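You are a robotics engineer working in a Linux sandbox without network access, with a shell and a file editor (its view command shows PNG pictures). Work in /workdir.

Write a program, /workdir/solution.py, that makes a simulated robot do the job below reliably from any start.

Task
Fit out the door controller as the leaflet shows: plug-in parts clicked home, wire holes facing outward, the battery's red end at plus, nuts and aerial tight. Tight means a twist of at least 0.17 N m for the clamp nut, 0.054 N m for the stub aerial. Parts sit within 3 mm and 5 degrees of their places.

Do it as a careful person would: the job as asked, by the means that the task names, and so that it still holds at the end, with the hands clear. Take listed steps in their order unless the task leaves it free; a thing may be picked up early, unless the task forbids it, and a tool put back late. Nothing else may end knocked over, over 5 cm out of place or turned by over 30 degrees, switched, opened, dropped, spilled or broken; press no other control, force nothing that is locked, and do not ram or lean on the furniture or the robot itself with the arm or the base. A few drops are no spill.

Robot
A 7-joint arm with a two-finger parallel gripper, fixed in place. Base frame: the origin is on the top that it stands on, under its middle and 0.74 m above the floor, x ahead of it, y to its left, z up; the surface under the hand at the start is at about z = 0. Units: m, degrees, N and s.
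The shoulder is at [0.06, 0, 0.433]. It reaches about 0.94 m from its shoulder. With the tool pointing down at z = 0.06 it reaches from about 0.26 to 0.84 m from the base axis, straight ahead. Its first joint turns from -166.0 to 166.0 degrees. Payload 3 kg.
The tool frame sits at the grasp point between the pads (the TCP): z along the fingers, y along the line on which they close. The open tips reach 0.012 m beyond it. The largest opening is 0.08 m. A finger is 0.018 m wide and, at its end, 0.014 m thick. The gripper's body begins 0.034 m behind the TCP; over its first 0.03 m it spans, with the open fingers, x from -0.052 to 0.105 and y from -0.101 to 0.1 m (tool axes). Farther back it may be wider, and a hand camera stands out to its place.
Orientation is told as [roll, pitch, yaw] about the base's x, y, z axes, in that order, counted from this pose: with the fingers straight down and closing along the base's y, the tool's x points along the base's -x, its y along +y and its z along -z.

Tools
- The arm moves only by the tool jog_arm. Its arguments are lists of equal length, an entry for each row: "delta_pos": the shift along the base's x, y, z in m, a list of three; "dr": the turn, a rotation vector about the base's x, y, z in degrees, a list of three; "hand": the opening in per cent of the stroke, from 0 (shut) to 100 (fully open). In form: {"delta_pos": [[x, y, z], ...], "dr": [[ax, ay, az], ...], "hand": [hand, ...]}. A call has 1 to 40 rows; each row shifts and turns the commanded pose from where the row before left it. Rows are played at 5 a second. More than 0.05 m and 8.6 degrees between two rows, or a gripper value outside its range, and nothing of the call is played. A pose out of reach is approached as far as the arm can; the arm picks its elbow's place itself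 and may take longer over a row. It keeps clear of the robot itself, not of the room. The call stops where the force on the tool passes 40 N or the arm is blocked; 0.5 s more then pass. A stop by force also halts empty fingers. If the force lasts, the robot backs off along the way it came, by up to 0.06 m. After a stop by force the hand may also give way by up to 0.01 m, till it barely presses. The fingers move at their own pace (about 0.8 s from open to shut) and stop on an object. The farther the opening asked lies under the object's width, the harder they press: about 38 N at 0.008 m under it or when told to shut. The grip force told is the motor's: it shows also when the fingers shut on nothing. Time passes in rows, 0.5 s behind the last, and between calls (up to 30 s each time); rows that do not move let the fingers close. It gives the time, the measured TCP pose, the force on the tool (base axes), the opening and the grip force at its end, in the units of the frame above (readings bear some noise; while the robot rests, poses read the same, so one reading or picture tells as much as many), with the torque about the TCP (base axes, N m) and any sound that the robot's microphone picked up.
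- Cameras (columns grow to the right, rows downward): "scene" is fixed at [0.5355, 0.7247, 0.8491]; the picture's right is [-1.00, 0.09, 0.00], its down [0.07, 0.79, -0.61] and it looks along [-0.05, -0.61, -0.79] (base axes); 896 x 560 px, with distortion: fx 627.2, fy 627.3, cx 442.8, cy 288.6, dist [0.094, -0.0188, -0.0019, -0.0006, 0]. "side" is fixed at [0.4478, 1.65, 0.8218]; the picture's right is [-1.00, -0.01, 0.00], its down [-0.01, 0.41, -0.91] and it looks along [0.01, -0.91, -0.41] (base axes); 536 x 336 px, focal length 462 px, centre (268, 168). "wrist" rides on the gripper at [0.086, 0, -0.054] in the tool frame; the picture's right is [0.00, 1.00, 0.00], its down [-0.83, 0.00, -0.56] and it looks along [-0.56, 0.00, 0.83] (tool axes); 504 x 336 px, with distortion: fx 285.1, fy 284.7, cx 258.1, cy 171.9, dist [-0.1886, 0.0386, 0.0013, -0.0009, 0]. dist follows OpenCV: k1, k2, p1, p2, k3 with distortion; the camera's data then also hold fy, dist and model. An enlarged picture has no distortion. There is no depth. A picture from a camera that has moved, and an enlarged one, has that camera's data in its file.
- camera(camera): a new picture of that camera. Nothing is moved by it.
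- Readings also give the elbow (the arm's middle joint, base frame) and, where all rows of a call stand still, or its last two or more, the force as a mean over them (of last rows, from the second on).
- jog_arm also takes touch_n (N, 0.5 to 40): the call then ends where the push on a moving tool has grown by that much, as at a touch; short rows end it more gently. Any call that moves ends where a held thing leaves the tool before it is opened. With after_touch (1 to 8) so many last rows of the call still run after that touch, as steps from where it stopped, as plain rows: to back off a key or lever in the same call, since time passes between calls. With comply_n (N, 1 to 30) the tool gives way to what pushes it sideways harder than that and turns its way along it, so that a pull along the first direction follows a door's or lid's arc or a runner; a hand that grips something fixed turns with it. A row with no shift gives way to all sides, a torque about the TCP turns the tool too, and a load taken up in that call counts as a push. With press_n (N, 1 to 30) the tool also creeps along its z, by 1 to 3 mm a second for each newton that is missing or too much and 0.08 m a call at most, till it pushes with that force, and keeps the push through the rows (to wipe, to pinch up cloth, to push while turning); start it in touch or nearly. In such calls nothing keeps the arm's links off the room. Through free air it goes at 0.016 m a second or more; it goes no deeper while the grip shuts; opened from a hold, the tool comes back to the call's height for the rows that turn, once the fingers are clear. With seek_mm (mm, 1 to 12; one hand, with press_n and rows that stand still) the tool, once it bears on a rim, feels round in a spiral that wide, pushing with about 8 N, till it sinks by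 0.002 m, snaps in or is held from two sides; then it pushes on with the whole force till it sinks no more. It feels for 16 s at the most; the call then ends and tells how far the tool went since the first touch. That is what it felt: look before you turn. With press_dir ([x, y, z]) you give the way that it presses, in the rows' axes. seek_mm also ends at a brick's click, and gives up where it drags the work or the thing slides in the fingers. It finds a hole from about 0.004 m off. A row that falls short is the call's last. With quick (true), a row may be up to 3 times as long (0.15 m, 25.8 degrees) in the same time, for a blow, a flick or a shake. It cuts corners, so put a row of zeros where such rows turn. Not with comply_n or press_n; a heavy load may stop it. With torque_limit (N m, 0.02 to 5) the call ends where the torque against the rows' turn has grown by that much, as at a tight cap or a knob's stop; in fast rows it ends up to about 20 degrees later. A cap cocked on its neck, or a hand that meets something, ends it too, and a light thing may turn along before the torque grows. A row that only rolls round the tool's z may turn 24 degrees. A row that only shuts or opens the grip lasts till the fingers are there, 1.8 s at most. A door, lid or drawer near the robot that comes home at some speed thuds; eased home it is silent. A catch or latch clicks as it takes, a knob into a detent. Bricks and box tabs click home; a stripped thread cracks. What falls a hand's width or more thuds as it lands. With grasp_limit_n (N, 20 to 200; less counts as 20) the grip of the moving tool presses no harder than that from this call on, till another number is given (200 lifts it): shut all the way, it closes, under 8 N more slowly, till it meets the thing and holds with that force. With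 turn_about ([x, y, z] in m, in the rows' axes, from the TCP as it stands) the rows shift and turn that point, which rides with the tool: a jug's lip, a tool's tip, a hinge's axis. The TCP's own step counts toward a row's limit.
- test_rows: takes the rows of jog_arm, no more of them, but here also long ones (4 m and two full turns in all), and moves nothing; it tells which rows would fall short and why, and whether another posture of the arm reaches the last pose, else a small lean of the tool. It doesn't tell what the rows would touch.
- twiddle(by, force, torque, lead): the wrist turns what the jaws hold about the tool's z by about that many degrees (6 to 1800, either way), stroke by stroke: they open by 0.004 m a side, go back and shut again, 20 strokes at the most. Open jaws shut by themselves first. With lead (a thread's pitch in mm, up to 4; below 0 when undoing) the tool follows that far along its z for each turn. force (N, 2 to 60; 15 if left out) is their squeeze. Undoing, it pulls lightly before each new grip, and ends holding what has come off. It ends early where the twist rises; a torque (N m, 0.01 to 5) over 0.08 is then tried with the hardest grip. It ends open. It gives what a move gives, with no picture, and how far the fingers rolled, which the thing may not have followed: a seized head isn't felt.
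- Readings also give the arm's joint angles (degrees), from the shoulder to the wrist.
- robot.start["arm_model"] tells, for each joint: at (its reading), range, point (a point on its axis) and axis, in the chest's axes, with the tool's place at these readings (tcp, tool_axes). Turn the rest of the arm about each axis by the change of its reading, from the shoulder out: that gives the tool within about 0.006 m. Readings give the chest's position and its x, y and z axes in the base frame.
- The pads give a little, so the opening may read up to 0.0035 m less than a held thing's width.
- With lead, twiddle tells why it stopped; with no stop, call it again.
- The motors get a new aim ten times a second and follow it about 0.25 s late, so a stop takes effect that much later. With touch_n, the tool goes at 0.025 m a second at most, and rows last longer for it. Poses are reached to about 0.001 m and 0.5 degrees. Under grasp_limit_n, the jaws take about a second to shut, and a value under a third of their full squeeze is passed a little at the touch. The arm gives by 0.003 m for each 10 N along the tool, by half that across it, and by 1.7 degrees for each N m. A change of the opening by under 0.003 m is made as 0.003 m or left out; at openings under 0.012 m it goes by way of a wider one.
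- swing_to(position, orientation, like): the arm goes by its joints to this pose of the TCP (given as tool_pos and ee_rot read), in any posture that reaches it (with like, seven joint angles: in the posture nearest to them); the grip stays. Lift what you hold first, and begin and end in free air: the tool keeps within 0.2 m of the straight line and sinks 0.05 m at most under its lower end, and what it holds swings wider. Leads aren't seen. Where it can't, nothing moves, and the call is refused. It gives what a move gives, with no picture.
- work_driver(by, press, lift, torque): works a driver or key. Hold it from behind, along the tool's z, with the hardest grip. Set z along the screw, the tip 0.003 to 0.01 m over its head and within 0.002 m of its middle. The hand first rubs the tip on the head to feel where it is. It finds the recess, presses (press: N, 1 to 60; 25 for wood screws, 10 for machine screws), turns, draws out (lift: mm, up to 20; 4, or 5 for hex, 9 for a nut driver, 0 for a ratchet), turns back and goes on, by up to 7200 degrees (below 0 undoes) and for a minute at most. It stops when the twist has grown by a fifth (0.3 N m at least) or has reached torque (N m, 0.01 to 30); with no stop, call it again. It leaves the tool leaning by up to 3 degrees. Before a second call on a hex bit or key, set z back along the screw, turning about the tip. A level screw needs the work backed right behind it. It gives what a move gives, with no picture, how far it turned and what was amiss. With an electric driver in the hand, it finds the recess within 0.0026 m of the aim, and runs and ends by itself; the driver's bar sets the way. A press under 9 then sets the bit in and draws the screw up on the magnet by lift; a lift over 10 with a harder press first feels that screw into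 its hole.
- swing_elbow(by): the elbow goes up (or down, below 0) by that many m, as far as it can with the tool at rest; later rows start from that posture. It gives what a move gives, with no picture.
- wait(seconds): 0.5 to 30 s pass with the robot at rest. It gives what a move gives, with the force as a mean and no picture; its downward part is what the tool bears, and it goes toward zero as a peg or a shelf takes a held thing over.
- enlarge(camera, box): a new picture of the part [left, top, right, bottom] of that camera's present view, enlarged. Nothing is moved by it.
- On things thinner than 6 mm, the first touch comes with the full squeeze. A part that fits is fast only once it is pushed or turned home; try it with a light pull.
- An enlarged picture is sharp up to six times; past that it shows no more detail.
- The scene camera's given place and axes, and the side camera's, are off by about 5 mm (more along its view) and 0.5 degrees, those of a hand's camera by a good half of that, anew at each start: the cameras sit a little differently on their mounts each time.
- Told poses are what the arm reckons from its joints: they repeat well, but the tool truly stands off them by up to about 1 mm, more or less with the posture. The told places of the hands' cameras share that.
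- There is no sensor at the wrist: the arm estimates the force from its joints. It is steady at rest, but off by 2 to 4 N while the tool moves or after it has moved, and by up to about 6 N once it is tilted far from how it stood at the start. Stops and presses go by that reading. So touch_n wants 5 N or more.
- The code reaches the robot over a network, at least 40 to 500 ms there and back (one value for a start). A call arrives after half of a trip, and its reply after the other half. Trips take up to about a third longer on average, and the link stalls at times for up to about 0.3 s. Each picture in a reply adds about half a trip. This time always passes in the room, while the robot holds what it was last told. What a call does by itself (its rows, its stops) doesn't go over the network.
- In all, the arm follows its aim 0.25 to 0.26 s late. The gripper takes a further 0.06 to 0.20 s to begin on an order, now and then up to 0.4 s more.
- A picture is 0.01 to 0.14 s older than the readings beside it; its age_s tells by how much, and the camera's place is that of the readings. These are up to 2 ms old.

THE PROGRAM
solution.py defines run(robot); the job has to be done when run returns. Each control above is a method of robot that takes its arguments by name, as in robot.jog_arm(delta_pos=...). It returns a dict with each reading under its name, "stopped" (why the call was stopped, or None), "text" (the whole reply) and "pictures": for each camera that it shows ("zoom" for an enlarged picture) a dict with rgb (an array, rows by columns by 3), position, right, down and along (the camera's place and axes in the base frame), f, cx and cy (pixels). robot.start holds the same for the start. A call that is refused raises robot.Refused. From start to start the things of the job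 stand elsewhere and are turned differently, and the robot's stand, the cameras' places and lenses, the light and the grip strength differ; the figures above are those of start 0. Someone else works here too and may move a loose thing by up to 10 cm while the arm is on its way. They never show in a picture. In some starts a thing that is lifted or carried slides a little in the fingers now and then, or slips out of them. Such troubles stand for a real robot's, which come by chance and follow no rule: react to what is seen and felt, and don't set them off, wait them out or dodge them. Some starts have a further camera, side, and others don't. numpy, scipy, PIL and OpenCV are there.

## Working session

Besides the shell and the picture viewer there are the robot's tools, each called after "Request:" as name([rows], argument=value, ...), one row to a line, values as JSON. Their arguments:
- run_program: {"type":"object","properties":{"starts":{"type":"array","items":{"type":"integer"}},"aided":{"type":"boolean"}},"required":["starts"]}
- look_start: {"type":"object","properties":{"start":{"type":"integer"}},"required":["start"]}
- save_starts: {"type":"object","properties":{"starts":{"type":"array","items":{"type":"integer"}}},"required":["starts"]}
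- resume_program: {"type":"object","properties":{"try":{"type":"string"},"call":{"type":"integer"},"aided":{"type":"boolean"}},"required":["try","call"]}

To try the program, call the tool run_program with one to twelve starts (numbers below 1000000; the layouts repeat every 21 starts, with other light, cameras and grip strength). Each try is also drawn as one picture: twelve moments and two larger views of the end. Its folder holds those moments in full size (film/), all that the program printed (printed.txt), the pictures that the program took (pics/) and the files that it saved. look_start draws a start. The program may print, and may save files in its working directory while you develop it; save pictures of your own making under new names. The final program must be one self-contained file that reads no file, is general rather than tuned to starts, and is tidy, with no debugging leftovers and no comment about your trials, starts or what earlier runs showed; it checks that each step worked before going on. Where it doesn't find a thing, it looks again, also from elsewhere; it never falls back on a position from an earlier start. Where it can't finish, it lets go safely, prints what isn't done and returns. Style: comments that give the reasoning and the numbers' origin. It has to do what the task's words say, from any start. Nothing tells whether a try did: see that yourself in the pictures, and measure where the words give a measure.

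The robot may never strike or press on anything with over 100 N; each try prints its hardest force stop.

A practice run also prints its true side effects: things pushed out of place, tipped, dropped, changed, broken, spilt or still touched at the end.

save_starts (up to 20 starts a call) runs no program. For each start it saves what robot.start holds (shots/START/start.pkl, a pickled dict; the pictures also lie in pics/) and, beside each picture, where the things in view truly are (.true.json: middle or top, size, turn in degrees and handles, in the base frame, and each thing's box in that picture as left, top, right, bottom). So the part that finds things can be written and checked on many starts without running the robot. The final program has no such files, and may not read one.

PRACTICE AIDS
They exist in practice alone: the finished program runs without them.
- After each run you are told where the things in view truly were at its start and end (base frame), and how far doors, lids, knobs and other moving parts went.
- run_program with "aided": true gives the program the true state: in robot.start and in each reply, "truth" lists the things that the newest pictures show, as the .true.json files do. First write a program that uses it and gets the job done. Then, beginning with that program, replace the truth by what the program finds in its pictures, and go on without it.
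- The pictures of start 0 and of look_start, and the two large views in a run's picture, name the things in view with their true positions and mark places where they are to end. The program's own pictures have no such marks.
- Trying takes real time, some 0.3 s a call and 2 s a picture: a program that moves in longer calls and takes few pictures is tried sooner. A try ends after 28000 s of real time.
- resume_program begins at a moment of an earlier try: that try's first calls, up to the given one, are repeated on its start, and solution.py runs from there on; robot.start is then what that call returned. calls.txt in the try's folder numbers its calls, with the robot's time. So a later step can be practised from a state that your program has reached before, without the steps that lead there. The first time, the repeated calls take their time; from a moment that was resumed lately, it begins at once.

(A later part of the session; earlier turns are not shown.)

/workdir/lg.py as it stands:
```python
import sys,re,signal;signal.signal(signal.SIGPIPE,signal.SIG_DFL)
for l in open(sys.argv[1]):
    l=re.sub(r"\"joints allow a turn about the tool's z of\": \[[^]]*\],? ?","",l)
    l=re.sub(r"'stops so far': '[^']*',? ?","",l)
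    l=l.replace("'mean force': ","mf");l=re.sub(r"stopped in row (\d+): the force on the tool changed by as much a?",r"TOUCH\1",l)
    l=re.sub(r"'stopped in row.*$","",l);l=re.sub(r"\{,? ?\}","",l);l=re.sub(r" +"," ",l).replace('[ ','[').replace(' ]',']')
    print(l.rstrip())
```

Request:
run_program(starts=[2,17,12,19], aided=true)

```text
start 2: the program ran to its end; ended at 1523 s after 537 calls; force stops 0; side effects: none; picture: runs/015_start2/film.png
truly, at the start (base frame, m): standby battery middle [0.145, -0.255, 0.036], turned -180.0 degrees; battery clamp middle [-0.029, -0.437, 0.013], turned 120.0 degrees; orange terminal plug middle [0.61, -0.29, 0.02], turned 180.0 degrees; green terminal plug middle [0.758, -0.203, 0.014], turned 78.0 degrees; blue terminal plug middle [0.691, -0.317, 0.016], turned -108.0 degrees; grey terminal plug middle [0.627, -0.249, 0.017], turned -7.0 degrees; lock relay middle [0.736, -0.268, 0.019], turned -36.0 degrees; lock relay middle [0.648, -0.327, 0.019], turned -177.0 degrees; purple plug-in fuse middle [0.545, -0.419, 0.011], turned -114.0 degrees; red plug-in fuse middle [0.839, -0.29, 0.003], turned -11.0 degrees; speech card middle [0.54, -0.379, 0.024], turned -180.0 degrees; radio module middle [0.095, -0.449, 0.015], turned -95.0 degrees; clamp nut middle [0.014, -0.272, 0.016], turned 148.0 degrees; stub aerial middle [0.05, -0.38, 0.041], turned -180.0 degrees; controller chassis middle [0.35, -0.285, 0.046], turned -180.0 degrees; controller kit board middle [0.35, -0.305, 0.009], turned -180.0 degrees
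truly, at the end (base frame, m): standby battery middle [0.259, -0.285, 0.045], turned 180.0 degrees; battery clamp middle [0.26, -0.283, 0.074], turned 179.0 degrees; orange terminal plug middle [0.61, -0.29, 0.02], turned 180.0 degrees; green terminal plug middle [0.76, -0.204, 0.011], turned 86.0 degrees; blue terminal plug middle [0.691, -0.317, 0.016], turned -108.0 degrees; grey terminal plug middle [0.627, -0.25, 0.017], turned -5.0 degrees; lock relay middle [0.736, -0.268, 0.019], turned -36.0 degrees; lock relay middle [0.648, -0.327, 0.019], turned -177.0 degrees; purple plug-in fuse middle [0.545, -0.419, 0.011], turned -114.0 degrees; red plug-in fuse middle [0.839, -0.29, 0.003], turned -11.0 degrees; speech card middle [0.455, -0.336, 0.044], turned 0.0 degrees; radio module middle [0.095, -0.452, 0.014], turned -90.0 degrees; clamp nut middle [0.225, -0.283, 0.087], turned -130.0 degrees; clamp nut middle [0.295, -0.283, 0.087], turned -58.0 degrees; stub aerial middle [0.333, -0.336, 0.067], turned -49.0 degrees; controller chassis middle [0.35, -0.285, 0.051], turned 180.0 degrees
clamp nut: the part is not where it was
Stopped: TimeoutError('cap')
Not done: red fuse, purple fuse, grey plug, blue plug, green plug, orange plug, relay, relay, radio module

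start 17: the program ran to its end; ended at 1321 s after 533 calls; force stops 0; side effects: none; picture: runs/015_start17/film.png
truly, at the start (base frame, m): standby battery middle [0.195, -0.255, 0.036], turned -180.0 degrees; battery clamp middle [-0.027, -0.349, 0.01], turned -33.0 degrees; orange terminal plug middle [0.684, -0.306, 0.016], turned -80.0 degrees; green terminal plug middle [0.721, -0.25, 0.017], turned -94.0 degrees; blue terminal plug middle [0.773, -0.319, 0.016], turned -180.0 degrees; grey terminal plug middle [0.654, -0.186, 0.016], turned -114.0 degrees; lock relay middle [0.497, -0.426, 0.019], turned 157.0 degrees; lock relay middle [0.649, -0.346, 0.019], turned -105.0 degrees; purple plug-in fuse middle [0.584, -0.425, 0.011], turned 34.0 degrees; red plug-in fuse middle [0.749, -0.348, 0.011], turned -44.0 degrees; speech card middle [0.59, -0.379, 0.024], turned -180.0 degrees; radio module middle [0.025, -0.424, 0.018], turned -122.0 degrees; clamp nut middle [0.11, -0.29, 0.016], turned -180.0 degrees; clamp nut middle [0.081, -0.24, 0.016], turned -171.0 degrees; stub aerial middle [0.1, -0.38, 0.041], turned -180.0 degrees; controller chassis middle [0.4, -0.285, 0.046], turned -180.0 degrees
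truly, at the end (base frame, m): standby battery middle [0.309, -0.285, 0.04], turned -180.0 degrees; battery clamp middle [0.309, -0.285, 0.069], turned 0.0 degrees; orange terminal plug middle [0.684, -0.306, 0.016], turned -79.0 degrees; green terminal plug middle [0.721, -0.251, 0.017], turned -95.0 degrees; blue terminal plug middle [0.773, -0.319, 0.016], turned -180.0 degrees; grey terminal plug middle [0.654, -0.186, 0.016], turned -114.0 degrees; lock relay middle [0.497, -0.426, 0.019], turned 157.0 degrees; lock relay middle [0.649, -0.346, 0.019], turned -105.0 degrees; purple plug-in fuse middle [0.584, -0.425, 0.011], turned 34.0 degrees; red plug-in fuse middle [0.749, -0.348, 0.011], turned -44.0 degrees; speech card middle [0.505, -0.335, 0.036], turned 0.0 degrees; radio module middle [0.025, -0.424, 0.018], turned -122.0 degrees; clamp nut middle [0.275, -0.285, 0.082], turned -102.0 degrees; clamp nut middle [0.345, -0.285, 0.082], turned -98.0 degrees; stub aerial middle [0.382, -0.337, 0.058], turned -79.0 degrees; controller chassis middle [0.4, -0.285, 0.046], turned 180.0 degrees
battery: stopped on the way: stopped in row 1: the arm was blocked (arm near the robot's body); the commanded pose is now the measured one
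Not done: red fuse, purple fuse, grey plug, blue plug, green plug, orange plug, relay, relay, radio module

start 12: the program ran to its end; ended at 1554 s after 692 calls; force stops 0; side effects: none; picture: runs/015_start12/film.png
truly, at the start (base frame, m): standby battery middle [0.283, -0.007, 0.036], turned -135.0 degrees; battery clamp middle [0.246, -0.198, 0.013], turned 11.0 degrees; orange terminal plug middle [0.665, 0.332, 0.016], turned -50.0 degrees; green terminal plug middle [0.665, 0.43, 0.018], turned 121.0 degrees; blue terminal plug middle [0.756, 0.368, 0.016], turned -179.0 degrees; grey terminal plug middle [0.594, 0.34, 0.02], turned -135.0 degrees; lock relay middle [0.713, 0.5, 0.011], turned -51.0 degrees; lock relay middle [0.735, 0.172, 0.016], turned 50.0 degrees; purple plug-in fuse middle [0.699, 0.143, 0.007], turned 45.0 degrees; red plug-in fuse middle [0.759, 0.209, 0.011], turned 156.0 degrees; speech card middle [0.65, 0.185, 0.024], turned -135.0 degrees; radio module middle [0.488, -0.044, 0.018], turned -123.0 degrees; clamp nut middle [0.248, -0.092, 0.016], turned -135.0 degrees; clamp nut middle [0.198, -0.27, 0.008], turned 109.0 degrees; stub aerial middle [0.304, -0.163, 0.041], turned -135.0 degrees; controller chassis middle [0.449, 0.117, 0.046], turned -135.0 degrees
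truly, at the end (base frame, m): standby battery middle [0.385, 0.053, 0.04], turned -135.0 degrees; battery clamp middle [0.385, 0.052, 0.069], turned -135.0 degrees; orange terminal plug middle [0.665, 0.332, 0.016], turned -49.0 degrees; green terminal plug middle [0.664, 0.43, 0.017], turned 122.0 degrees; blue terminal plug middle [0.756, 0.367, 0.016], turned -179.0 degrees; grey terminal plug middle [0.593, 0.339, 0.02], turned -135.0 degrees; lock relay middle [0.713, 0.5, 0.011], turned -51.0 degrees; lock relay middle [0.736, 0.171, 0.016], turned 47.0 degrees; purple plug-in fuse middle [0.699, 0.142, 0.007], turned 45.0 degrees; red plug-in fuse middle [0.759, 0.208, 0.011], turned 156.0 degrees; speech card middle [0.464, 0.368, 0.003], turned -60.0 degrees; radio module middle [0.488, -0.044, 0.018], turned -123.0 degrees; stub aerial middle [0.304, -0.164, 0.041], turned -135.0 degrees; controller chassis middle [0.448, 0.116, 0.046], turned -135.0 degrees; controller kit board middle [0.463, 0.102, 0.009], turned -135.0 degrees; panel kit board middle [0.521, 0.264, -0.186], turned -135.0 degrees
clamp nut: the part is not where it was
Stopped: TimeoutError('cap')
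Not done: red fuse, purple fuse, grey plug, blue plug, green plug, orange plug, relay, relay, radio module, speech card, clamp nut, clamp nut, stub aerial

start 19: the program ran to its end; ended at 1521 s after 746 calls; force stops 0; side effects: none; picture: runs/015_start19/film.png
truly, at the start (base frame, m): standby battery middle [0.255, 0.145, 0.036], turned -90.0 degrees; battery clamp middle [0.214, 0.051, 0.013], turned -3.0 degrees; orange terminal plug middle [0.29, 0.61, 0.02], turned -90.0 degrees; green terminal plug middle [0.187, 0.67, 0.016], turned 24.0 degrees; blue terminal plug middle [0.116, 0.745, 0.008], turned 112.0 degrees; grey terminal plug middle [0.081, 0.569, 0.008], turned 94.0 degrees; lock relay middle [0.396, 0.733, 0.019], turned 22.0 degrees; lock relay middle [0.263, 0.687, 0.019], turned -167.0 degrees; purple plug-in fuse middle [0.206, 0.734, 0.011], turned -164.0 degrees; red plug-in fuse middle [0.54, 0.565, 0.003], turned -168.0 degrees; speech card middle [0.379, 0.54, 0.024], turned -90.0 degrees; radio module middle [0.432, 0.122, 0.018], turned -63.0 degrees; clamp nut middle [0.29, 0.06, 0.016], turned -90.0 degrees; clamp nut middle [0.318, 0.003, 0.016], turned -99.0 degrees; stub aerial middle [0.38, 0.05, 0.041], turned -90.0 degrees; controller leaflet middle [0.573, 0.319, 0.133], turned -90.0 degrees
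truly, at the end (base frame, m): standby battery middle [0.284, 0.26, 0.04], turned -90.0 degrees; battery clamp middle [0.285, 0.26, 0.069], turned -90.0 degrees; orange terminal plug middle [0.29, 0.61, 0.02], turned -90.0 degrees; green terminal plug middle [0.187, 0.67, 0.016], turned 24.0 degrees; blue terminal plug middle [0.116, 0.745, 0.008], turned 112.0 degrees; grey terminal plug middle [0.051, 0.551, 0.008], turned 89.0 degrees; lock relay middle [0.396, 0.733, 0.019], turned 22.0 degrees; lock relay middle [0.263, 0.687, 0.019], turned -168.0 degrees; purple plug-in fuse middle [0.206, 0.734, 0.011], turned -164.0 degrees; red plug-in fuse middle [0.54, 0.565, 0.003], turned -168.0 degrees; speech card middle [0.106, 0.515, 0.003], turned -150.0 degrees; radio module middle [0.432, 0.122, 0.018], turned -63.0 degrees; clamp nut middle [0.285, 0.225, 0.082], turned -67.0 degrees; stub aerial middle [0.337, 0.332, 0.058], turned 101.0 degrees; controller chassis middle [0.285, 0.35, 0.046], turned -90.0 degrees; controller kit board middle [0.305, 0.35, 0.009], turned -90.0 degrees
speech card: the part slipped out of the fingers
speech card: the part slipped out of the fingers
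Stopped: TimeoutError('cap')
Not done: red fuse, purple fuse, grey plug, blue plug, green plug, orange plug, relay, relay, radio module, speech card
```

```bash
cd /workdir; for n in 2 17; do echo == $n; python3 lg.py runs/015_start$n/out.txt | grep -v " fit d" | grep "PLAN\|FITTED\|FAILED\|SCREWED\|PROBE\|TROUBLE\|Error\|PUSH\|twi \|off_seat\|CAP\|RECOV" | cut -c1-330; done; tail -12 runs/015_start2/out.txt | cut -c1-200
```

```text
== 2
149 194 PLAN speech card up [0. 0. 1.] width 5.2 13 at [0. 0. 24.7] lean 0 (0, 'SEAT') 2.0
172 231 PUSH 14 left -0.6 clicked True
174 234 FITTED speech card cpu 87 real 582
174 234 PLAN battery up [-0. 0. 1.] width 43.0 51 at [0. -18. 41.] lean 0 (0, 'SEAT') 1.1
195 267 PUSH 10 left 1.1 clicked True
201 275 off_seat 0.8 0.3 0.5
201 275 FITTED battery cpu 91 real 712
201 275 PLAN battery clamp up [0. -0.02 1.] width 20.0 28 at [-12.5 0. 16.5] lean -10 (-10, 'SEAT') 1.7
221 306 PUSH 10 left 1.0 clicked True
227 314 off_seat 0.3 0.6 0.7
227 314 FITTED battery clamp cpu 96 real 818
227 314 PLAN clamp nut up [0. -0. 1.] width 23.2 31 at [0. 0. 16.2] lean 0 (0, 'SEAT') 8.8
247 345 PUSH 6 left 5.5 clicked True
248 385 twi {'by': 720, 'force': 20, 'torque': 0.26, 'lead': 1.0} [0.] z 94.7 F [0.8, -1.1, 0.3] o 35.7 {'fingers rolled': 720.0, 'strokes': 5}
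250 435 twi {'by': 720, 'force': 20, 'torque': 0.26, 'lead': 1.0} [0.] z 92.6 F [0.7, -1.0, -0.4] o 35.5 {'fingers rolled': 720.0, 'strokes': 6}
251 436 SCREWED loosely True tight False
257 443 off_seat 0.2 1.9 0.6
257 443 FAILED clamp nut cpu 108 real 1241
257 443 PLAN clamp nut up [-0. -0. 1.] width 23.2 31 at [0. 0. 16.2] lean 0 (0, 'SEAT') 7.8
261 457 TROUBLE in look_again the part is not where it was
261 457 TROUBLE in take the part is not where it was
262 458 RECOVERED from the part is not where it was
272 467 PLAN clamp nut up [-0. -0. 1.] width 23.2 31 at [0. 0. 16.2] lean 0 (0, 'SEAT') 8.2
295 505 PUSH 6 left 5.9 clicked True
296 554 twi {'by': 720, 'force': 20, 'torque': 0.26, 'lead': 1.0} [0.] z 94.0 F [0.8, -0.4, -0.3] o 35.7 {'fingers rolled': 720.0, 'strokes': 6}
298 605 twi {'by': 720, 'force': 20, 'torque': 0.26, 'lead': 1.0} [0.] z 91.5 F [-0.6, -0.4, -0.8] o 35.5 {'fingers rolled': 720.0, 'strokes': 6}
300 655 twi {'by': 720, 'force': 20, 'torque': 0.26, 'lead': 1.0} [0.] z 91.1 F [-0.4, -0.7, -0.1] o 35.5 {'fingers rolled': 720.0, 'strokes': 6}
302 672 twi {'by': 720, 'force': 20, 'torque': 0.26, 'lead': 1.0} [0.] z 89.7 F [0.1, -1.0, -0.1] o 35.9 the twist at the wrist rose to the torque asked for {'fingers rolled': 102.0, 'strokes': 3}
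303 673 SCREWED loosely False tight True
309 681 off_seat 0.9 -0.8 0.8
309 681 FITTED clamp nut cpu 131 real 1987
309 681 off_seat 0.2 1.9 0.6
309 681 PLAN clamp nut up [-0. -0.01 1.] width 23.2 31 at [0. 0. 16.2] lean -1 (0, 'SEAT') 12.7
319 747 twi {'by': 720, 'force': 20, 'torque': 0.26, 'lead': 1.0} [0.] z 90.3 F [0.7, -2.0, -0.1] o 35.7 {'fingers rolled': 720.0, 'strokes': 5}
321 807 twi {'by': 720, 'force': 20, 'torque': 0.26, 'lead': 1.0} [0.] z 90.1 F [0.6, -1.0, -0.3] o 35.7 {'fingers rolled': 720.0, 'strokes': 6}
323 866 twi {'by': 720, 'force': 20, 'torque': 0.26, 'lead': 1.0} [0.] z 90.3 F [1.5, -2.2, -0.9] o 36.1 {'fingers rolled': 720.0, 'strokes': 6}
325 926 twi {'by': 720, 'force': 20, 'torque': 0.26, 'lead': 1.0} [0.] z 88.3 F [0.9, -1.6, 0.2] o 35.7 {'fingers rolled': 720.0, 'strokes': 6}
327 992 twi {'by': 720, 'force': 20, 'torque': 0.26, 'lead': 1.0} [0.] z 89.9 F [0.8, -2.6, 0.0] o 35.7 {'fingers rolled': 720.0, 'strokes': 8}
328 993 SCREWED loosely False tight False
334 999 off_seat 0.4 0.1 0.6
334 999 PLAN clamp nut up [-0. -0.01 1.] width 23.2 31 at [0. 0. 16.2] lean 1 (0, 'SEAT') 10.8
344 1079 twi {'by': 720, 'force': 20, 'torque': 0.26, 'lead': 1.0} [0.] z 90.4 F [1.5, -1.1, -0.7] o 35.7 {'fingers rolled': 720.0, 'strokes': 5}
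346 1138 twi {'by': 720, 'force': 20, 'torque': 0.26, 'lead': 1.0} [0.] z 89.9 F [0.6, -1.1, -0.4] o 36.1 {'fingers rolled': 720.0, 'strokes': 5}
348 1212 twi {'by': 720, 'force': 20, 'torque': 0.26, 'lead': 1.0} [0.] z 89.8 F [1.2, -1.1, -0.2] o 34.9 the twist at the wrist rose to the torque asked for {'fingers rolled': 523.0, 'strokes': 9}
349 1213 SCREWED loosely False tight True
355 1220 off_seat 0.4 -0.2 0.7
355 1220 FITTED clamp nut cpu 160 real 3977
355 1220 PLAN stub aerial up [0. -0. 1.] width 9.2 17 at [0. 0. 52.5] lean 0 (0, 'SEAT') 7.3
375 1250 PUSH 6 left 2.1 clicked True
376 1293 twi {'by': 720, 'force': 20, 'torque': 0.085, 'lead': 0.7} [0.] z 78.8 F [0.4, -1.1, -1.0] o 18.9 {'fingers rolled': 720.0, 'strokes': 5}
378 1331 twi {'by': 720, 'force': 20, 'torque': 0.085, 'lead': 0.7} [0.] z 80.1 F [-0.2, -1.8, 0.2] o 18.7 the twist at the wrist rose to the torque asked for {'fingers rolled': 329.0, 'strokes': 5}
379 1332 SCREWED loosely False tight True
385 1339 off_seat 0.4 -0.2 0.2
385 1339 FITTED stub aerial cpu 171 real 4353
385 1339 PLAN clamp nut up [0. 0. 1.] width 23.2 31 at [0. 0. 16.2] lean 0 (0, 'SEAT') 10.1
403 1367 PROBE clamp nut free z 89.4 2.0:0.00 3.7:-0.03 6.1:0.07 3.9:-0.01 2.2:0.11 -0.1:0.03 -0.6:0.07 -1.1:0.04 -1.6:0.10
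429 1393 PROBE clamp nut tighten z 89.5 0.0:0.07 -0.3:0.26 -0.6:0.27 -1.0:0.27 -1.5:0.32 -2.1:0.26 -2.5:0.29 -4.4:0.07 -6.7:0.32 -8.7:0.38 -10.6:0.37 -12.7:0.35 -14.8:0.36 -19.9:0.29 -24.9:0.13 -29.5:0.34 -34.8:0.23 -39.5:0.08 -44.7:0.06 -49.5:0.10 -54.5:0.09 -59.8:-0.10 -64.9:0.05 -69.8:-0.03 -74.7:0.08
431 1396 PLAN clamp nut up [0. 0. 1.] width 23.2 31 at [0. 0. 16.2] lean 0 (0, 'SEAT') 8.4
450 1422 PROBE clamp nut free z 89.8 -2.0:0.03 -3.7:0.18 -5.7:0.14 -4.0:0.12 -1.8:0.20 0.1:0.15 0.6:0.19 1.1:0.22 1.6:0.10
476 1448 PROBE clamp nut undo z 89.8 0.0:0.18 0.4:-0.02 0.9:-0.07 1.3:0.01 1.8:0.06 2.3:0.03 2.8:0.13 4.7:-0.03 6.8:0.00 8.7:-0.05 10.6:-0.08 12.4:-0.21 14.5:-0.18 19.6:-0.13 24.7:0.00 29.6:-0.26 35.0:-0.02 39.8:-0.20 45.0:-0.14 50.1:-0.01 54.8:-0.18 59.7:-0.26 64.7:-0.16 69.7:0.04 74.7:-0.31
478 1451 PLAN stub aerial up [0. 0. 1.] width 9.2 17 at [0. 0. 52.5] lean 0 (0, 'SEAT') 7.3
496 1476 PROBE stub aerial free z 78.1 -2.0:0.04 -4.0:0.09 -5.9:0.13 -4.0:0.16 -2.0:0.14 -0.2:0.17 0.3:0.20 0.8:0.15 1.3:0.18
522 1500 TIME CAP
 if _S['t']>_S.get('cap',3000) and not _S.get('capped'): _S['capped']=1;P('TIME CAP');raise TimeoutError('cap')
TimeoutError: cap
524 1504 TROUBLE in put stopped on the way: the held thing left the tool; the commanded pose is now the measured one
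538 1522 RECOVERED from cap
== 17
153 216 PLAN speech card up [0. 0. 1.] width 5.2 13 at [0. 0. 24.7] lean 0 (0, 'SEAT') 2.5
176 255 PUSH 14 left -0.2 clicked True
178 259 FITTED speech card cpu 85 real 631
178 259 PLAN battery up [0. 0. 1.] width 43.0 51 at [0. -18. 41.] lean 0 (0, 'SEAT') 1.0
195 281 TROUBLE in line_up stopped on the way: stopped in row 1: the arm was blocked (arm near the robot's body); the commanded pose is now the measured one
195 281 TROUBLE in seat stopped on the way: stopped in row 1: the arm was blocked (arm near the robot's body); the commanded pose is now the measured one
210 305 RECOVERED from stopped on the way: stopped in row 1: the arm was blocked (arm near the robot's body); the commanded pose is now the measured one
210 305 PLAN battery up [0. -0. 1.] width 43.0 51 at [0. 18. 41.] lean 0 (0, 'SEAT') 0.5
229 338 PUSH 10 left 1.2 clicked True
235 347 off_seat 0.7 0.5 0.3
235 347 FITTED battery cpu 97 real 870
235 347 PLAN battery clamp up [-0.09 -0.06 0.99] width 20.0 28 at [0. 0. 15.1] lean 6 (0, 'SEAT') 1.4
257 378 PUSH 10 left 0.9 clicked True
263 386 off_seat 0.9 1.9 1.3
263 386 FITTED battery clamp cpu 101 real 967
263 386 PLAN clamp nut up [0.01 0.01 1.] width 23.2 31 at [0. 0. 16.2] lean -1 (0, 'SEAT') 8.5
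283 419 PUSH 6 left 5.9 clicked True
284 466 twi {'by': 720, 'force': 20, 'torque': 0.26, 'lead': 1.0} [0.] z 92.2 F [-0.6, 0.0, -0.5] o 35.5 {'fingers rolled': 720.0, 'strokes': 5}
286 515 twi {'by': 720, 'force': 20, 'torque': 0.26, 'lead': 1.0} [0.] z 90.7 F [-0.1, -0.4, -0.1] o 35.5 {'fingers rolled': 720.0, 'strokes': 5}
287 516 SCREWED loosely True tight False
293 523 off_seat 0.4 1.5 1.0
293 523 FAILED clamp nut cpu 113 real 1446
293 523 PLAN clamp nut up [0.01 0.01 1.] width 23.2 31 at [0. 0. 16.2] lean 1 (0, 'SEAT') 6.8
314 558 PUSH 6 left 6.7 clicked True
315 599 twi {'by': 720, 'force': 20, 'torque': 0.26, 'lead': 1.0} [0.] z 93.3 F [0.3, -0.3, -0.2] o 35.3 {'fingers rolled': 720.0, 'strokes': 5}
317 650 twi {'by': 720, 'force': 20, 'torque': 0.26, 'lead': 1.0} [0.] z 90.4 F [-0.3, 0.0, 0.5] o 35.3 {'fingers rolled': 720.0, 'strokes': 6}
319 700 twi {'by': 720, 'force': 20, 'torque': 0.26, 'lead': 1.0} [0.] z 88.9 F [-0.3, -0.1, -1.5] o 35.3 {'fingers rolled': 720.0, 'strokes': 6}
321 729 twi {'by': 720, 'force': 20, 'torque': 0.26, 'lead': 1.0} [0.] z 89.4 F [-0.4, 1.6, -1.1] o 34.7 the twist at the wrist rose to the torque asked for {'fingers rolled': 214.0, 'strokes': 4}
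322 730 SCREWED loosely False tight True
328 737 off_seat 1.3 -0.3 0.6
328 737 FITTED clamp nut cpu 123 real 2208
328 737 off_seat 0.4 1.5 1.0
328 737 PLAN clamp nut up [0.01 -0.02 1.] width 23.2 31 at [0. 0. 16.2] lean 1 (0, 'SEAT') 11.7
338 817 twi {'by': 720, 'force': 20, 'torque': 0.26, 'lead': 1.0} [0.] z 89.7 F [-0.6, 0.1, -1.4] o 35.8 it turns too hard, or the strokes slip, at about 0.21 N m {'fingers rolled': 490.0, 'strokes': 7}
340 874 twi {'by': 720, 'force': 20, 'torque': 0.26, 'lead': 1.0} [0.] z 90.1 F [-0.2, -2.4, 0.1] o 35.5 {'fingers rolled': 720.0, 'strokes': 5}
342 937 twi {'by': 720, 'force': 20, 'torque': 0.26, 'lead': 1.0} [0.] z 88.7 F [-1.3, -1.0, 0.3] o 35.5 {'fingers rolled': 720.0, 'strokes': 6}
344 986 twi {'by': 720, 'force': 20, 'torque': 0.26, 'lead': 1.0} [0.] z 90.1 F [-1.5, -0.3, -0.7] o 35.8 the twist at the wrist rose to the torque asked for {'fingers rolled': 307.0, 'strokes': 6}
345 987 SCREWED loosely False tight True
351 994 off_seat 1.4 0.7 1.3
351 994 FITTED clamp nut cpu 138 real 3189
351 994 PLAN stub aerial up [0. 0. 1.] width 9.2 17 at [0. 0. 52.5] lean 0 (0, 'SEAT') 7.4
381 1043 PUSH 6 left 1.8 clicked True
382 1086 twi {'by': 720, 'force': 20, 'torque': 0.085, 'lead': 0.7} [0.] z 76.2 F [-1.1, -0.3, -0.9] o 19.3 {'fingers rolled': 720.0, 'strokes': 5}
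384 1124 twi {'by': 720, 'force': 20, 'torque': 0.085, 'lead': 0.7} [0.] z 76.5 F [-1.5, 0.0, 0.4] o 19.1 the twist at the wrist rose to the torque asked for {'fingers rolled': 351.0, 'strokes': 5}
385 1125 SCREWED loosely False tight True
391 1132 off_seat 0.8 0.4 0.1
391 1132 FITTED stub aerial cpu 149 real 3601
391 1132 PLAN clamp nut up [0. 0. 1.] width 23.2 31 at [0. 0. 16.2] lean 0 (0, 'SEAT') 10.1
410 1167 PROBE clamp nut free z 89.3 2.0:-0.01 3.9:0.01 5.8:-0.15 4.0:0.03 2.0:0.07 0.2:-0.08 -0.3:-0.09 -0.8:-0.14 -1.3:-0.05
436 1194 PROBE clamp nut tighten z 89.8 0.0:0.02 -0.5:0.11 -1.0:0.11 -1.4:0.08 -1.9:0.08 -2.4:0.12 -2.9:0.13 -5.2:0.18 -7.0:0.16 -9.3:0.07 -11.1:0.07 -12.8:0.08 -15.0:-0.02 -20.0:0.00 -24.8:0.05 -29.9:0.17 -35.1:0.03 -40.4:-0.02 -45.2:0.12 -50.3:-0.06 -55.1:0.10 -59.9:0.03 -65.2:0.04 -70.1:0.14 -74.9:0.05
438 1197 PLAN clamp nut up [0. 0. 1.] width 23.2 31 at [0. 0. 16.2] lean 0 (0, 'SEAT') 10.3
457 1228 PROBE clamp nut free z 89.2 -2.0:0.23 -3.7:0.15 -5.7:-0.01 -3.8:0.08 -1.9:-0.05 0.0:-0.06 0.5:-0.02 1.0:0.06 1.5:0.03
483 1255 PROBE clamp nut undo z 89.5 0.0:-0.09 0.3:-0.07 0.9:-0.17 1.5:-0.16 1.9:0.02 2.4:-0.05 2.8:-0.10 5.0:-0.11 7.1:-0.25 9.2:-0.15 11.1:0.07 13.2:0.04 15.1:-0.07 19.9:-0.10 24.8:-0.21 30.0:-0.22 35.0:-0.07 39.8:-0.25 44.8:-0.16 50.0:-0.03 55.2:0.02 60.2:-0.14 65.1:-0.20 70.1:-0.12 75.0:-0.29
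485 1258 PLAN stub aerial up [0. 0. 1.] width 9.2 17 at [0. 0. 52.5] lean 0 (0, 'SEAT') 6.0
504 1285 PROBE stub aerial free z 77.3 -2.0:0.02 -3.8:0.07 -5.8:-0.06 -3.9:-0.06 -1.9:-0.12 -0.1:-0.02 0.4:-0.03 0.9:0.03 1.4:-0.10
530 1313 PROBE stub aerial undo z 77.4 0.0:-0.11 0.5:-0.16 1.1:-0.18 1.5:-0.15 2.0:-0.14 2.4:-0.13 3.1:-0.19 5.2:-0.05 7.3:-0.09 9.3:-0.04 11.0:-0.15 13.2:-0.06 15.1:-0.02 20.2:-0.09 25.2:-0.10 30.2:0.01 35.3:-0.07 40.3:0.08 45.2:0.00 50.3:-0.07 55.3:0.06 60.0:-0.01 65.0:0.05 70.1:0.04 75.1:-0.10

523 1502     jog {'touch_n': 32} [ 0.  0. 20.] z 92.5 F [1.0, 0.6, -20.1] o 11.1  
524 1504     swi {} [0.] z 92.6 F [0.8, -2.2, -0.7] o 0.0 the held thing left the tool; the commanded pose is now the  
524 1504 TROUBLE in put stopped on the way: the held thing left the tool; the commanded pose is now the measured one
525 1505     jog {'touch_n': 32} [ 0.  0. 20.] z 111.9 F [-0.4, -2.5, -0.9] o 0.0  
528 1511     jog {'touch_n': 6} [  0.   0. -43.] z 21.0 F [1.3, -2.1, 0.0] o 0.0  
529 1513     jog {'touch_n': 5} [  0.   0. -16.] z 12.4 F [1.5, -2.2, 1.7] o 0.0 stopped in row 7: the force on the tool changed by as much a 
530 1514     jog {'touch_n': 5} [ 0.   0.  -7.4] z 12.4 F [1.8, -2.0, 2.0] o 0.0 stopped in row 3: the force on the tool changed by as much a 
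533 1518     jog {'touch_n': 32} [ 0.   0.  33.4] z 46.4 F [0.5, -1.1, -1.4] o 19.9  
534 1519     jog {'touch_n': 32} [ 0.   0.  17.7] z 64.2 F [-0.2, -1.8, -1.4] o 19.9  
538 1522   interpret d118 stub aerial 2 score -387 lead 106 [ 0.01 -0.93] [ 467.9 -123.5   36.3] up [ 0.01 -0.46  0.89] 1.0
538 1522 RECOVERED from cap
```

```bash
cd /workdir && for n in 2 17; do echo == $n; grep "nut\|aerial" runs/015_start$n/truth.txt | awk '{k=$2" "$3" "$4" "$5" "$6" "$7" "$8; if(!(k in s)){s[k]=1; print}}' | cut -c1-100 | tail -32; done; ls runs/015_start2 | grep -v "^d[0-9]" | head -30; grep twiddle runs/015_start17/texts.txt | sed 's/joint angles.*chest axes[^|]*|//' | cut -c1-420 | sed -n 6,10p
```

```text
== 2
231 clamp nut [0.014, -0.272, 0.016] 148.0 0 [0.008, 0.024]
231 clamp nut [-0.011, -0.33, 0.016] 131.0 0 [0.008, 0.024]
240 clamp nut [0.295, -0.284, 0.116] 153.0 0 [0.108, 0.124]
243 clamp nut [0.295, -0.284, 0.1] 153.0 0 [0.092, 0.109]
245 clamp nut [0.295, -0.284, 0.101] 153.0 0 [0.092, 0.109]
255 clamp nut [0.295, -0.285, 0.085] 157.0 0 [0.077, 0.093]
261 clamp nut [0.082, -0.266, 0.016] 150.0 0 [0.008, 0.024]
288 clamp nut [0.225, -0.283, 0.116] -29.0 0 [0.108, 0.124]
291 clamp nut [0.225, -0.284, 0.1] -29.0 0 [0.092, 0.108]
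307 clamp nut [0.225, -0.285, 0.082] -132.0 0 [0.074, 0.09]
332 clamp nut [0.295, -0.285, 0.082] -29.0 0 [0.074, 0.09]
353 clamp nut [0.295, -0.285, 0.082] -52.0 0 [0.074, 0.09]
358 stub aerial [0.05, -0.38, 0.041] 180.0 0 [0.008, 0.073]
368 stub aerial [0.333, -0.337, 0.089] -139.0 0 [0.056, 0.122]
371 stub aerial [0.333, -0.337, 0.074] -139.0 0 [0.041, 0.106]
383 stub aerial [0.332, -0.337, 0.058] -134.0 0 [0.026, 0.091]
481 stub aerial [0.333, -0.337, 0.058] -134.0 0 [0.026, 0.091]
536 stub aerial [0.333, -0.336, 0.067] -49.0 4 [0.034, 0.1]
== 17
266 clamp nut [0.11, -0.29, 0.016] -180.0 0 [0.008, 0.024]
266 clamp nut [0.081, -0.24, 0.016] -171.0 0 [0.008, 0.024]
271 clamp nut [0.08, -0.24, 0.016] -171.0 1 [0.008, 0.024]
276 clamp nut [0.345, -0.285, 0.116] -167.0 1 [0.108, 0.125]
279 clamp nut [0.345, -0.285, 0.101] -167.0 1 [0.092, 0.109]
291 clamp nut [0.345, -0.285, 0.084] -167.0 0 [0.076, 0.092]
302 clamp nut [0.109, -0.29, 0.016] -180.0 1 [0.008, 0.024]
307 clamp nut [0.274, -0.285, 0.117] -14.0 0 [0.109, 0.125]
310 clamp nut [0.274, -0.286, 0.1] -14.0 0 [0.092, 0.108]
326 clamp nut [0.275, -0.284, 0.082] -105.0 0 [0.074, 0.09]
326 clamp nut [0.345, -0.285, 0.084] -168.0 0 [0.076, 0.092]
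349 clamp nut [0.345, -0.285, 0.082] -84.0 0 [0.074, 0.09]
355 stub aerial [0.1, -0.38, 0.041] 180.0 0 [0.008, 0.073]
360 stub aerial [0.1, -0.38, 0.041] 180.0 1 [0.008, 0.073]
374 stub aerial [0.383, -0.338, 0.09] -160.0 1 [0.058, 0.123]
377 stub aerial [0.383, -0.338, 0.074] -160.0 1 [0.041, 0.106]
389 stub aerial [0.382, -0.337, 0.058] -153.0 0 [0.026, 0.091]
cal.pkl
calls.txt
film
film.png
out.txt
pics
printed.txt
solution.py
state09.pkz
state10.pkz
state11.pkz
state12.pkz
state13.pkz
state14.pkz
stock.pkz
texts.txt
truth.txt
321 twiddle {'by': 720, 'force': 20, 'torque': 0.26, 'lead': 1.0} [0.]  time_s: 728.8 | tool_pos: [0.2748, -0.2841, 0.0894] | ee_rot: [0.0, 0.3, -126.6] | ft_force: [-0.4, 1.6, -1.1] | mean force: [-0.55, 1.62, -1.06] | ft_torque: [-0.13, -0.08, -0.01] | opening: 0.0347 | finger_force: 0.1 |  stops so far: 1 | fingers rolled: 214.0 | strokes: 4 | stopped: the twist at the wrist rose to the torque asked for
338 twiddle {'by': 720, 'force': 20, 'torque': 0.26, 'lead': 1.0} [0.]  time_s: 817.2 | tool_pos: [0.3447, -0.2842, 0.0897] | ee_rot: [-0.4, 0.5, -133.0] | ft_force: [-0.6, 0.1, -1.4] | mean force: [-0.42, 0.03, -1.39] | ft_torque: [-0.04, 0.0, -0.06] | opening: 0.0358 | finger_force: 0.1 |  stops so far: 1 | fingers rolled: 490.0 | strokes: 7 | stopped: it turns too hard, or the strokes slip, at about 0.21 N m
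340 twiddle {'by': 720, 'force': 20, 'torque': 0.26, 'lead': 1.0} [0.]  time_s: 874.3 | tool_pos: [0.345, -0.2838, 0.0901] | ee_rot: [0.1, 0.3, -132.4] | ft_force: [-0.2, -2.4, 0.1] | mean force: [-0.28, -2.3, 0.09] | ft_torque: [0.14, -0.03, -0.02] | opening: 0.0355 | finger_force: 0.1 |  stops so far: 1 | fingers rolled: 720.0 | strokes: 5
342 twiddle {'by': 720, 'force': 20, 'torque': 0.26, 'lead': 1.0} [0.]  time_s: 936.6 | tool_pos: [0.3442, -0.2849, 0.0887] | ee_rot: [0.1, 0.8, -132.2] | ft_force: [-1.3, -1.0, 0.3] | mean force: [-1.26, -0.89, 0.25] | ft_torque: [0.05, -0.12, -0.07] | opening: 0.0355 | finger_force: 0.0 |  stops so far: 1 | fingers rolled: 720.0 | strokes: 6
344 twiddle {'by': 720, 'force': 20, 'torque': 0.26, 'lead': 1.0} [0.]  time_s: 986.0 | tool_pos: [0.3446, -0.2845, 0.0901] | ee_rot: [-0.1, 0.3, -110.7] | ft_force: [-1.5, -0.3, -0.7] | mean force: [-1.54, -0.2, -0.61] | ft_torque: [-0.06, -0.22, -0.03] | opening: 0.0358 | finger_force: 0.0 |  stops so far: 1 | fingers rolled: 307.0 | strokes: 6 | stopped: the twist at the wrist rose to the torque asked for
```

```bash
cd /workdir && for n in 12 19; do echo == $n; python3 lg.py runs/015_start$n/out.txt | grep -v " fit d" | grep "PLAN\|FITTED\|FAILED\|SCREWED\|PROBE\|TROUBLE in [tps]\|Error\|PUSH\|twi \|off_seat\|CAP\|RECOV\|CHECK" | cut -c1-170 | awk '/FAILED speech/{f=1} f||n++<26'; done; for d in runs/014* runs/015*; do echo -n "$d "; grep -o "finger_force: [0-9.]*" $d/texts.txt | awk '$2>20{s+=$2;n++} END{print s/n}'; done; grep -B3 -A1 "arm was blocked" runs/015_start17/out.txt | head -8 | cut -c1-400
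```

```text
== 12
186 351 PLAN speech card up [0. 0. 1.] width 5.2 13 at [0. 0. 24.7] lean 0 (0, 'SEAT') 2.7
207 391 PLAN none speech card 1.0
207 391 PLAN speech card up [0. 1. 0.] width 44.0 60 at [-0.3 11. 15.8] lean 0 SNATCH 2.7
228 434 PLAN none speech card 1.1
228 434 PLAN speech card up [0. 1. -0.] width 44.0 60 at [-0.3 11. 15.8] lean 0 SNATCH 2.6
249 474 PLAN none speech card 1.2
249 474 PLAN speech card up [0. 1. -0.] width 44.0 60 at [-0.3 11. 15.8] lean 0 SNATCH 2.6
270 515 PLAN none speech card 1.2
270 515 PLAN speech card up [-0. 1. -0.] width 44.0 60 at [-0.3 11. 15.8] lean 0 SNATCH 3.0
291 556 PLAN none speech card 1.3
291 556 PLAN speech card up [0. 1. -0.] width 44.0 60 at [-0.3 11. 15.8] lean 0 SNATCH 2.6
312 597 PLAN none speech card 1.1
312 597 PLAN speech card up [-0. 1. -0.] width 44.0 60 at [-0.3 11. 15.8] lean 0 SNATCH 2.6
333 638 PLAN none speech card 1.2
333 638 PLAN speech card up [0. 1. -0.] width 44.0 60 at [-0.3 11. 15.8] lean 0 SNATCH 2.5
354 678 PLAN none speech card 1.3
354 678 PLAN speech card up [0. 1. -0.] width 44.0 60 at [-0.3 11. 15.8] lean 0 SNATCH 2.9
376 724 PLAN none speech card 1.3
376 724 PLAN speech card up [0. 1. -0.] width 44.0 60 at [-0.3 11. 15.8] lean 0 SNATCH 2.6
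398 767 PLAN none speech card 1.2
398 767 PLAN speech card up [0. 1. -0.] width 44.0 60 at [-0.3 11. 15.8] lean 0 SNATCH 2.6
419 808 PLAN none speech card 1.3
419 808 PLAN speech card up [0. 1. -0.] width 44.0 60 at [-0.3 11. 15.8] lean 0 SNATCH 2.5
440 849 PLAN none speech card 1.2
440 849 PLAN speech card up [0. 1. -0.] width 44.0 60 at [-0.3 11. 15.8] lean 0 SNATCH 2.5
461 889 PLAN none speech card 1.2
549 1067 FAILED speech card cpu 225 real 2264
549 1067 PLAN battery up [-0. -0. 1.] width 43.0 51 at [0. -18. 41.] lean 0 (0, 'SEAT') 1.1
563 1093 CHECK True [0.62 0.62]
566 1099 CHECK True [0.63 0.64]
570 1106 PUSH 10 left 1.1 clicked False
576 1117 off_seat 0.1 0.6 1.0
576 1117 FITTED battery cpu 230 real 2403
576 1117 PLAN battery clamp up [-0. 0. 1.] width 20.0 28 at [0. 0. 15.1] lean 0 (0, 'SEAT') 2.0
591 1145 CHECK True [0.75 0.82]
594 1148 CHECK True [0.79 0.84]
598 1156 PUSH 10 left 0.6 clicked False
604 1166 off_seat 1.0 -0.2 1.1
604 1166 FITTED battery clamp cpu 235 real 2524
604 1166 PLAN clamp nut up [-0. -0. 1.] width 23.2 31 at [0. 0. 16.2] lean 0 (0, 'SEAT') 10.1
608 1184 TROUBLE in take the part is not where it was
609 1187 RECOVERED from the part is not where it was
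619 1199 PLAN clamp nut up [-0. -0. 1.] width 23.2 31 at [0. 0. 16.2] lean 0 (0, 'SEAT') 6.9
633 1229 CHECK True [0.82 0.86]
636 1233 CHECK True [0.81 0.86]
640 1239 PUSH 6 left 5.9 clicked False
641 1279 twi {'by': 720, 'force': 20, 'torque': 0.26, 'lead': 1.0} [0.] z 95.0 F [0.9, -1.3, 0.6] o 35.0 {'fingers rolled': 720.0, 'strokes': 5}
643 1330 twi {'by': 720, 'force': 20, 'torque': 0.26, 'lead': 1.0} [0.] z 91.3 F [0.4, 0.6, 0.2] o 35.4 {'fingers rolled': 720.0, 'strokes': 6}
644 1331 SCREWED loosely True tight False
650 1339 off_seat 0.1 1.7 1.1
650 1339 FAILED clamp nut cpu 259 real 2990
650 1339 PLAN clamp nut up [-0. 0. 1.] width 23.2 31 at [0. 0. 16.2] lean 0 (0, 'SEAT') 4.8
665 1370 CHECK True [0.82 0.85]
668 1373 CHECK True [0.85 0.86]
672 1379 PUSH 6 left 6.2 clicked False
673 1431 twi {'by': 720, 'force': 20, 'torque': 0.26, 'lead': 1.0} [0.] z 94.8 F [0.0, -1.3, 0.2] o 35.0 {'fingers rolled': 720.0, 'strokes': 6}
675 1485 twi {'by': 720, 'force': 20, 'torque': 0.26, 'lead': 1.0} [0.] z 90.7 F [1.3, -1.1, 1.0] o 35.4 {'fingers rolled': 720.0, 'strokes': 6}
677 1527 twi {'by': 720, 'force': 20, 'torque': 0.26, 'lead': 1.0} [0.] z 90.6 F [0.5, -1.6, 0.2] o 35.0 {'fingers rolled': 720.0, 'strokes': 5}
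678 1527 TIME CAP
 if _S['t']>_S.get('cap',3000) and not _S.get('capped'): _S['capped']=1;P('TIME CAP');raise TimeoutError('cap')
TimeoutError: cap
693 1553 RECOVERED from cap
== 19
176 250 PLAN speech card up [-0. -0. 1.] width 5.2 13 at [0. 0. 24.7] lean 0 (0, 'SEAT') 2.5
197 286 PLAN none speech card 1.0
197 286 PLAN speech card up [0. 1. -0.] width 44.0 60 at [-0.3 11. 15.8] lean 0 SNATCH 2.3
218 319 PLAN none speech card 1.2
218 319 PLAN speech card up [0. 1. -0.01] width 44.0 54 at [-0.3 12. 15.7] lean 0 SNATCH 3.1
239 353 PLAN none speech card 1.1
239 353 PLAN speech card up [-0. 1. -0.] width 44.0 54 at [-0.3 11. 15.8] lean 0 SNATCH 2.7
260 387 PLAN none speech card 1.2
260 387 PLAN speech card up [-0. 1. -0.] width 44.0 54 at [-0.3 11. 15.8] lean 0 SNATCH 2.8
282 425 PLAN none speech card 1.2
282 425 PLAN speech card up [-0. 1. 0.03] width 44.0 54 at [-0.3 11. 16.1] lean 0 SNATCH 2.7
303 462 PLAN none speech card 1.2
303 462 PLAN speech card up [0. 1. -0.] width 44.0 54 at [-0.3 11. 15.8] lean 0 SNATCH 3.5
315 487 TROUBLE in put the part slipped out of the fingers
317 490 RECOVERED from the part slipped out of the fingers
327 498 PLAN none speech card 1.2
327 498 PLAN speech card up [0. 1. 0.03] width 46.0 62 at [-0.2 12. 16.1] lean 0 SNATCH 3.0
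348 534 PLAN none speech card 1.1
348 534 PLAN speech card up [0. 1. 0.] width 44.0 60 at [-0.3 11. 15.8] lean 0 SNATCH 2.7
370 569 PLAN none speech card 1.2
370 569 PLAN speech card up [0. 1. -0.02] width 44.0 60 at [-0.3 11. 15.6] lean 0 SNATCH 2.7
391 603 PLAN none speech card 1.0
391 603 PLAN speech card up [0. 1. -0.] width 44.0 60 at [-0.3 11. 15.8] lean 0 SNATCH 2.1
402 625 TROUBLE in put the part slipped out of the fingers
404 629 RECOVERED from the part slipped out of the fingers
414 637 PLAN none speech card 0.8
544 854 FAILED speech card cpu 227 real 1910
544 854 PLAN battery up [0. 0. 1.] width 43.0 51 at [0. -18. 41.] lean 0 (0, 'SEAT') 1.1
559 878 CHECK True [0.68 0.7]
562 882 CHECK True [0.66 0.67]
566 888 PUSH 10 left 0.2 clicked False
572 897 off_seat 0.8 0.6 0.5
572 897 FITTED battery cpu 232 real 2035
572 897 PLAN battery clamp up [-0. -0.01 1.] width 20.0 28 at [0. 0. 15.1] lean -1 (0, 'SEAT') 1.5
586 918 CHECK True [0.83 0.87]
589 920 CHECK True [0.79 0.83]
593 926 PUSH 10 left 0.7 clicked False
599 934 off_seat 0.8 -0.1 0.3
599 934 FITTED battery clamp cpu 237 real 2135
599 934 PLAN clamp nut up [0.02 -0.01 1.] width 23.2 31 at [0. 0. 16.2] lean -1 (0, 'SEAT') 8.4
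615 964 CHECK True [0.84 0.84]
618 967 CHECK True [0.89 0.9]
622 971 PUSH 6 left 5.8 clicked False
623 1012 twi {'by': 720, 'force': 20, 'torque': 0.26, 'lead': 1.0} [0.] z 93.1 F [0.4, 1.2, 0.5] o 35.6 {'fingers rolled': 720.0, 'strokes': 5}
625 1061 twi {'by': 720, 'force': 20, 'torque': 0.26, 'lead': 1.0} [0.] z 91.3 F [0.1, 1.9, 0.5] o 35.6 {'fingers rolled': 720.0, 'strokes': 6}
626 1062 SCREWED loosely True tight False
632 1068 off_seat 0.6 1.1 0.5
632 1068 FAILED clamp nut cpu 249 real 2556
632 1068 PLAN clamp nut up [0. -0.01 1.] width 23.2 31 at [0. 0. 16.2] lean 1 (0, 'SEAT') 6.7
647 1095 CHECK True [0.89 0.9]
650 1097 CHECK True [0.88 0.88]
654 1102 PUSH 6 left 6.4 clicked False
655 1142 twi {'by': 720, 'force': 20, 'torque': 0.26, 'lead': 1.0} [0.] z 94.0 F [-0.7, 2.0, -0.7] o 35.0 {'fingers rolled': 720.0, 'strokes': 5}
657 1194 twi {'by': 720, 'force': 20, 'torque': 0.26, 'lead': 1.0} [0.] z 91.7 F [-0.8, 1.8, 1.0] o 35.0 {'fingers rolled': 720.0, 'strokes': 6}
659 1245 twi {'by': 720, 'force': 20, 'torque': 0.26, 'lead': 1.0} [0.] z 90.0 F [-0.7, 0.7, 1.0] o 35.0 {'fingers rolled': 720.0, 'strokes': 6}
661 1263 twi {'by': 720, 'force': 20, 'torque': 0.26, 'lead': 1.0} [0.] z 90.0 F [-0.2, 0.6, 0.8] o 34.6 the twist at the wrist rose to the torque asked for {'fingers rol
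662 1264 SCREWED loosely False tight True
668 1271 off_seat 0.9 -1.0 0.1
668 1271 FITTED clamp nut cpu 258 real 3199
668 1271 off_seat 0.6 1.1 0.5
668 1271 PLAN clamp nut up [0. 0.01 1.] width 23.2 31 at [0. 0. 16.2] lean 1 (0, 'SEAT') 11.1
678 1347 twi {'by': 720, 'force': 20, 'torque': 0.26, 'lead': 1.0} [0.] z 89.8 F [-0.4, 1.0, 1.2] o 34.8 the twist at the wrist rose to the torque asked for {'fingers rol
679 1348 SCREWED loosely False tight True
685 1355 off_seat 0.6 -0.9 0.4
685 1355 FITTED clamp nut cpu 272 real 3472
685 1355 PLAN stub aerial up [0. -0. 1.] width 9.2 17 at [0. 0. 52.5] lean 0 (0, 'SEAT') 7.3
702 1384 CHECK True [0.71 0.71]
705 1386 CHECK True [0.69 0.71]
709 1390 PUSH 6 left 2.1 clicked False
710 1434 twi {'by': 720, 'force': 20, 'torque': 0.085, 'lead': 0.7} [0.] z 80.4 F [-0.3, 0.6, 0.6] o 18.6 {'fingers rolled': 720.0, 'strokes': 5}
712 1470 twi {'by': 720, 'force': 20, 'torque': 0.085, 'lead': 0.7} [0.] z 78.6 F [-0.8, 2.0, 1.3] o 18.7 the twist at the wrist rose to the torque asked for {'fingers ro
713 1471 SCREWED loosely False tight True
719 1478 off_seat 0.6 -0.2 0.1
719 1478 FITTED stub aerial cpu 282 real 3825
719 1478 PLAN clamp nut up [0. 0. 1.] width 23.2 31 at [0. 0. 16.2] lean 0 (0, 'SEAT') 10.4
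732 1501 TIME CAP
 if _S['t']>_S.get('cap',3000) and not _S.get('capped'): _S['capped']=1;P('TIME CAP');raise TimeoutError('cap')
TimeoutError: cap
747 1520 RECOVERED from cap
runs/014_start1 41.9191
runs/014_start15 35.9567
runs/014_start16 36.004
runs/014_start17 29.9344
runs/014_start18 36.9715
runs/014_start2 29.9855
runs/014_start5 43.9313
runs/014_start8 34.9959
runs/015_start12 34.9954
runs/015_start17 29.9634
runs/015_start19 42.78
runs/015_start2 29.6395
188 275     jog {'touch_n': 32} [ 0.   0.  44.8] z 92.7 F [-0.3, -0.6, -5.5] o 43.0  
188 275    low_route 3 0.0
189 275   REFUSED swing_to it found no way there; nothing moved from [-44.5, 25.4, -25.1, 168.2, -43.3, -15.3, -115.6] {'position': [0.19507109695258246, -0.23572514937001737, 0.15543598641648526], 'orientation': [0.13004275085473146, -0.1672397532880421, 90.39573494197819], 'like': [-104.29756241251962, 4.340364441884413, 30.95552116451783, 173.98172309072928, -42.852918370878534, 3.3964127928670
195 281     jog {} [-13.2  -4.2   8.3] z 149.3 F [-0.3, -0.6, -5.8] o 43.0 stopped in row 1: the arm was blocked (arm near the robot's  {'out of reach, approached as far as the arm can': "row 1 (row 1: the arm would meet the robot's body; short by 0.005 m and 1.0 degrees)"}
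195 281 TROUBLE in line_up stopped on the way: stopped in row 1: the arm was blocked (arm near the robot's body); the commanded pose is now the measured one
195 281 TROUBLE in seat stopped on the way: stopped in row 1: the arm was blocked (arm near the robot's body); the commanded pose is now the measured one
196 282     jog {'touch_n': 32} [ 0.  0. 20.] z 149.3 F [0.0, -0.7, -5.8] o 43.0  {'out of reach, approached as far as the arm can': "row 1 (row 1: the arm would meet the robot's body; short by 0.005 m and 0.0 degrees)"}
--
```

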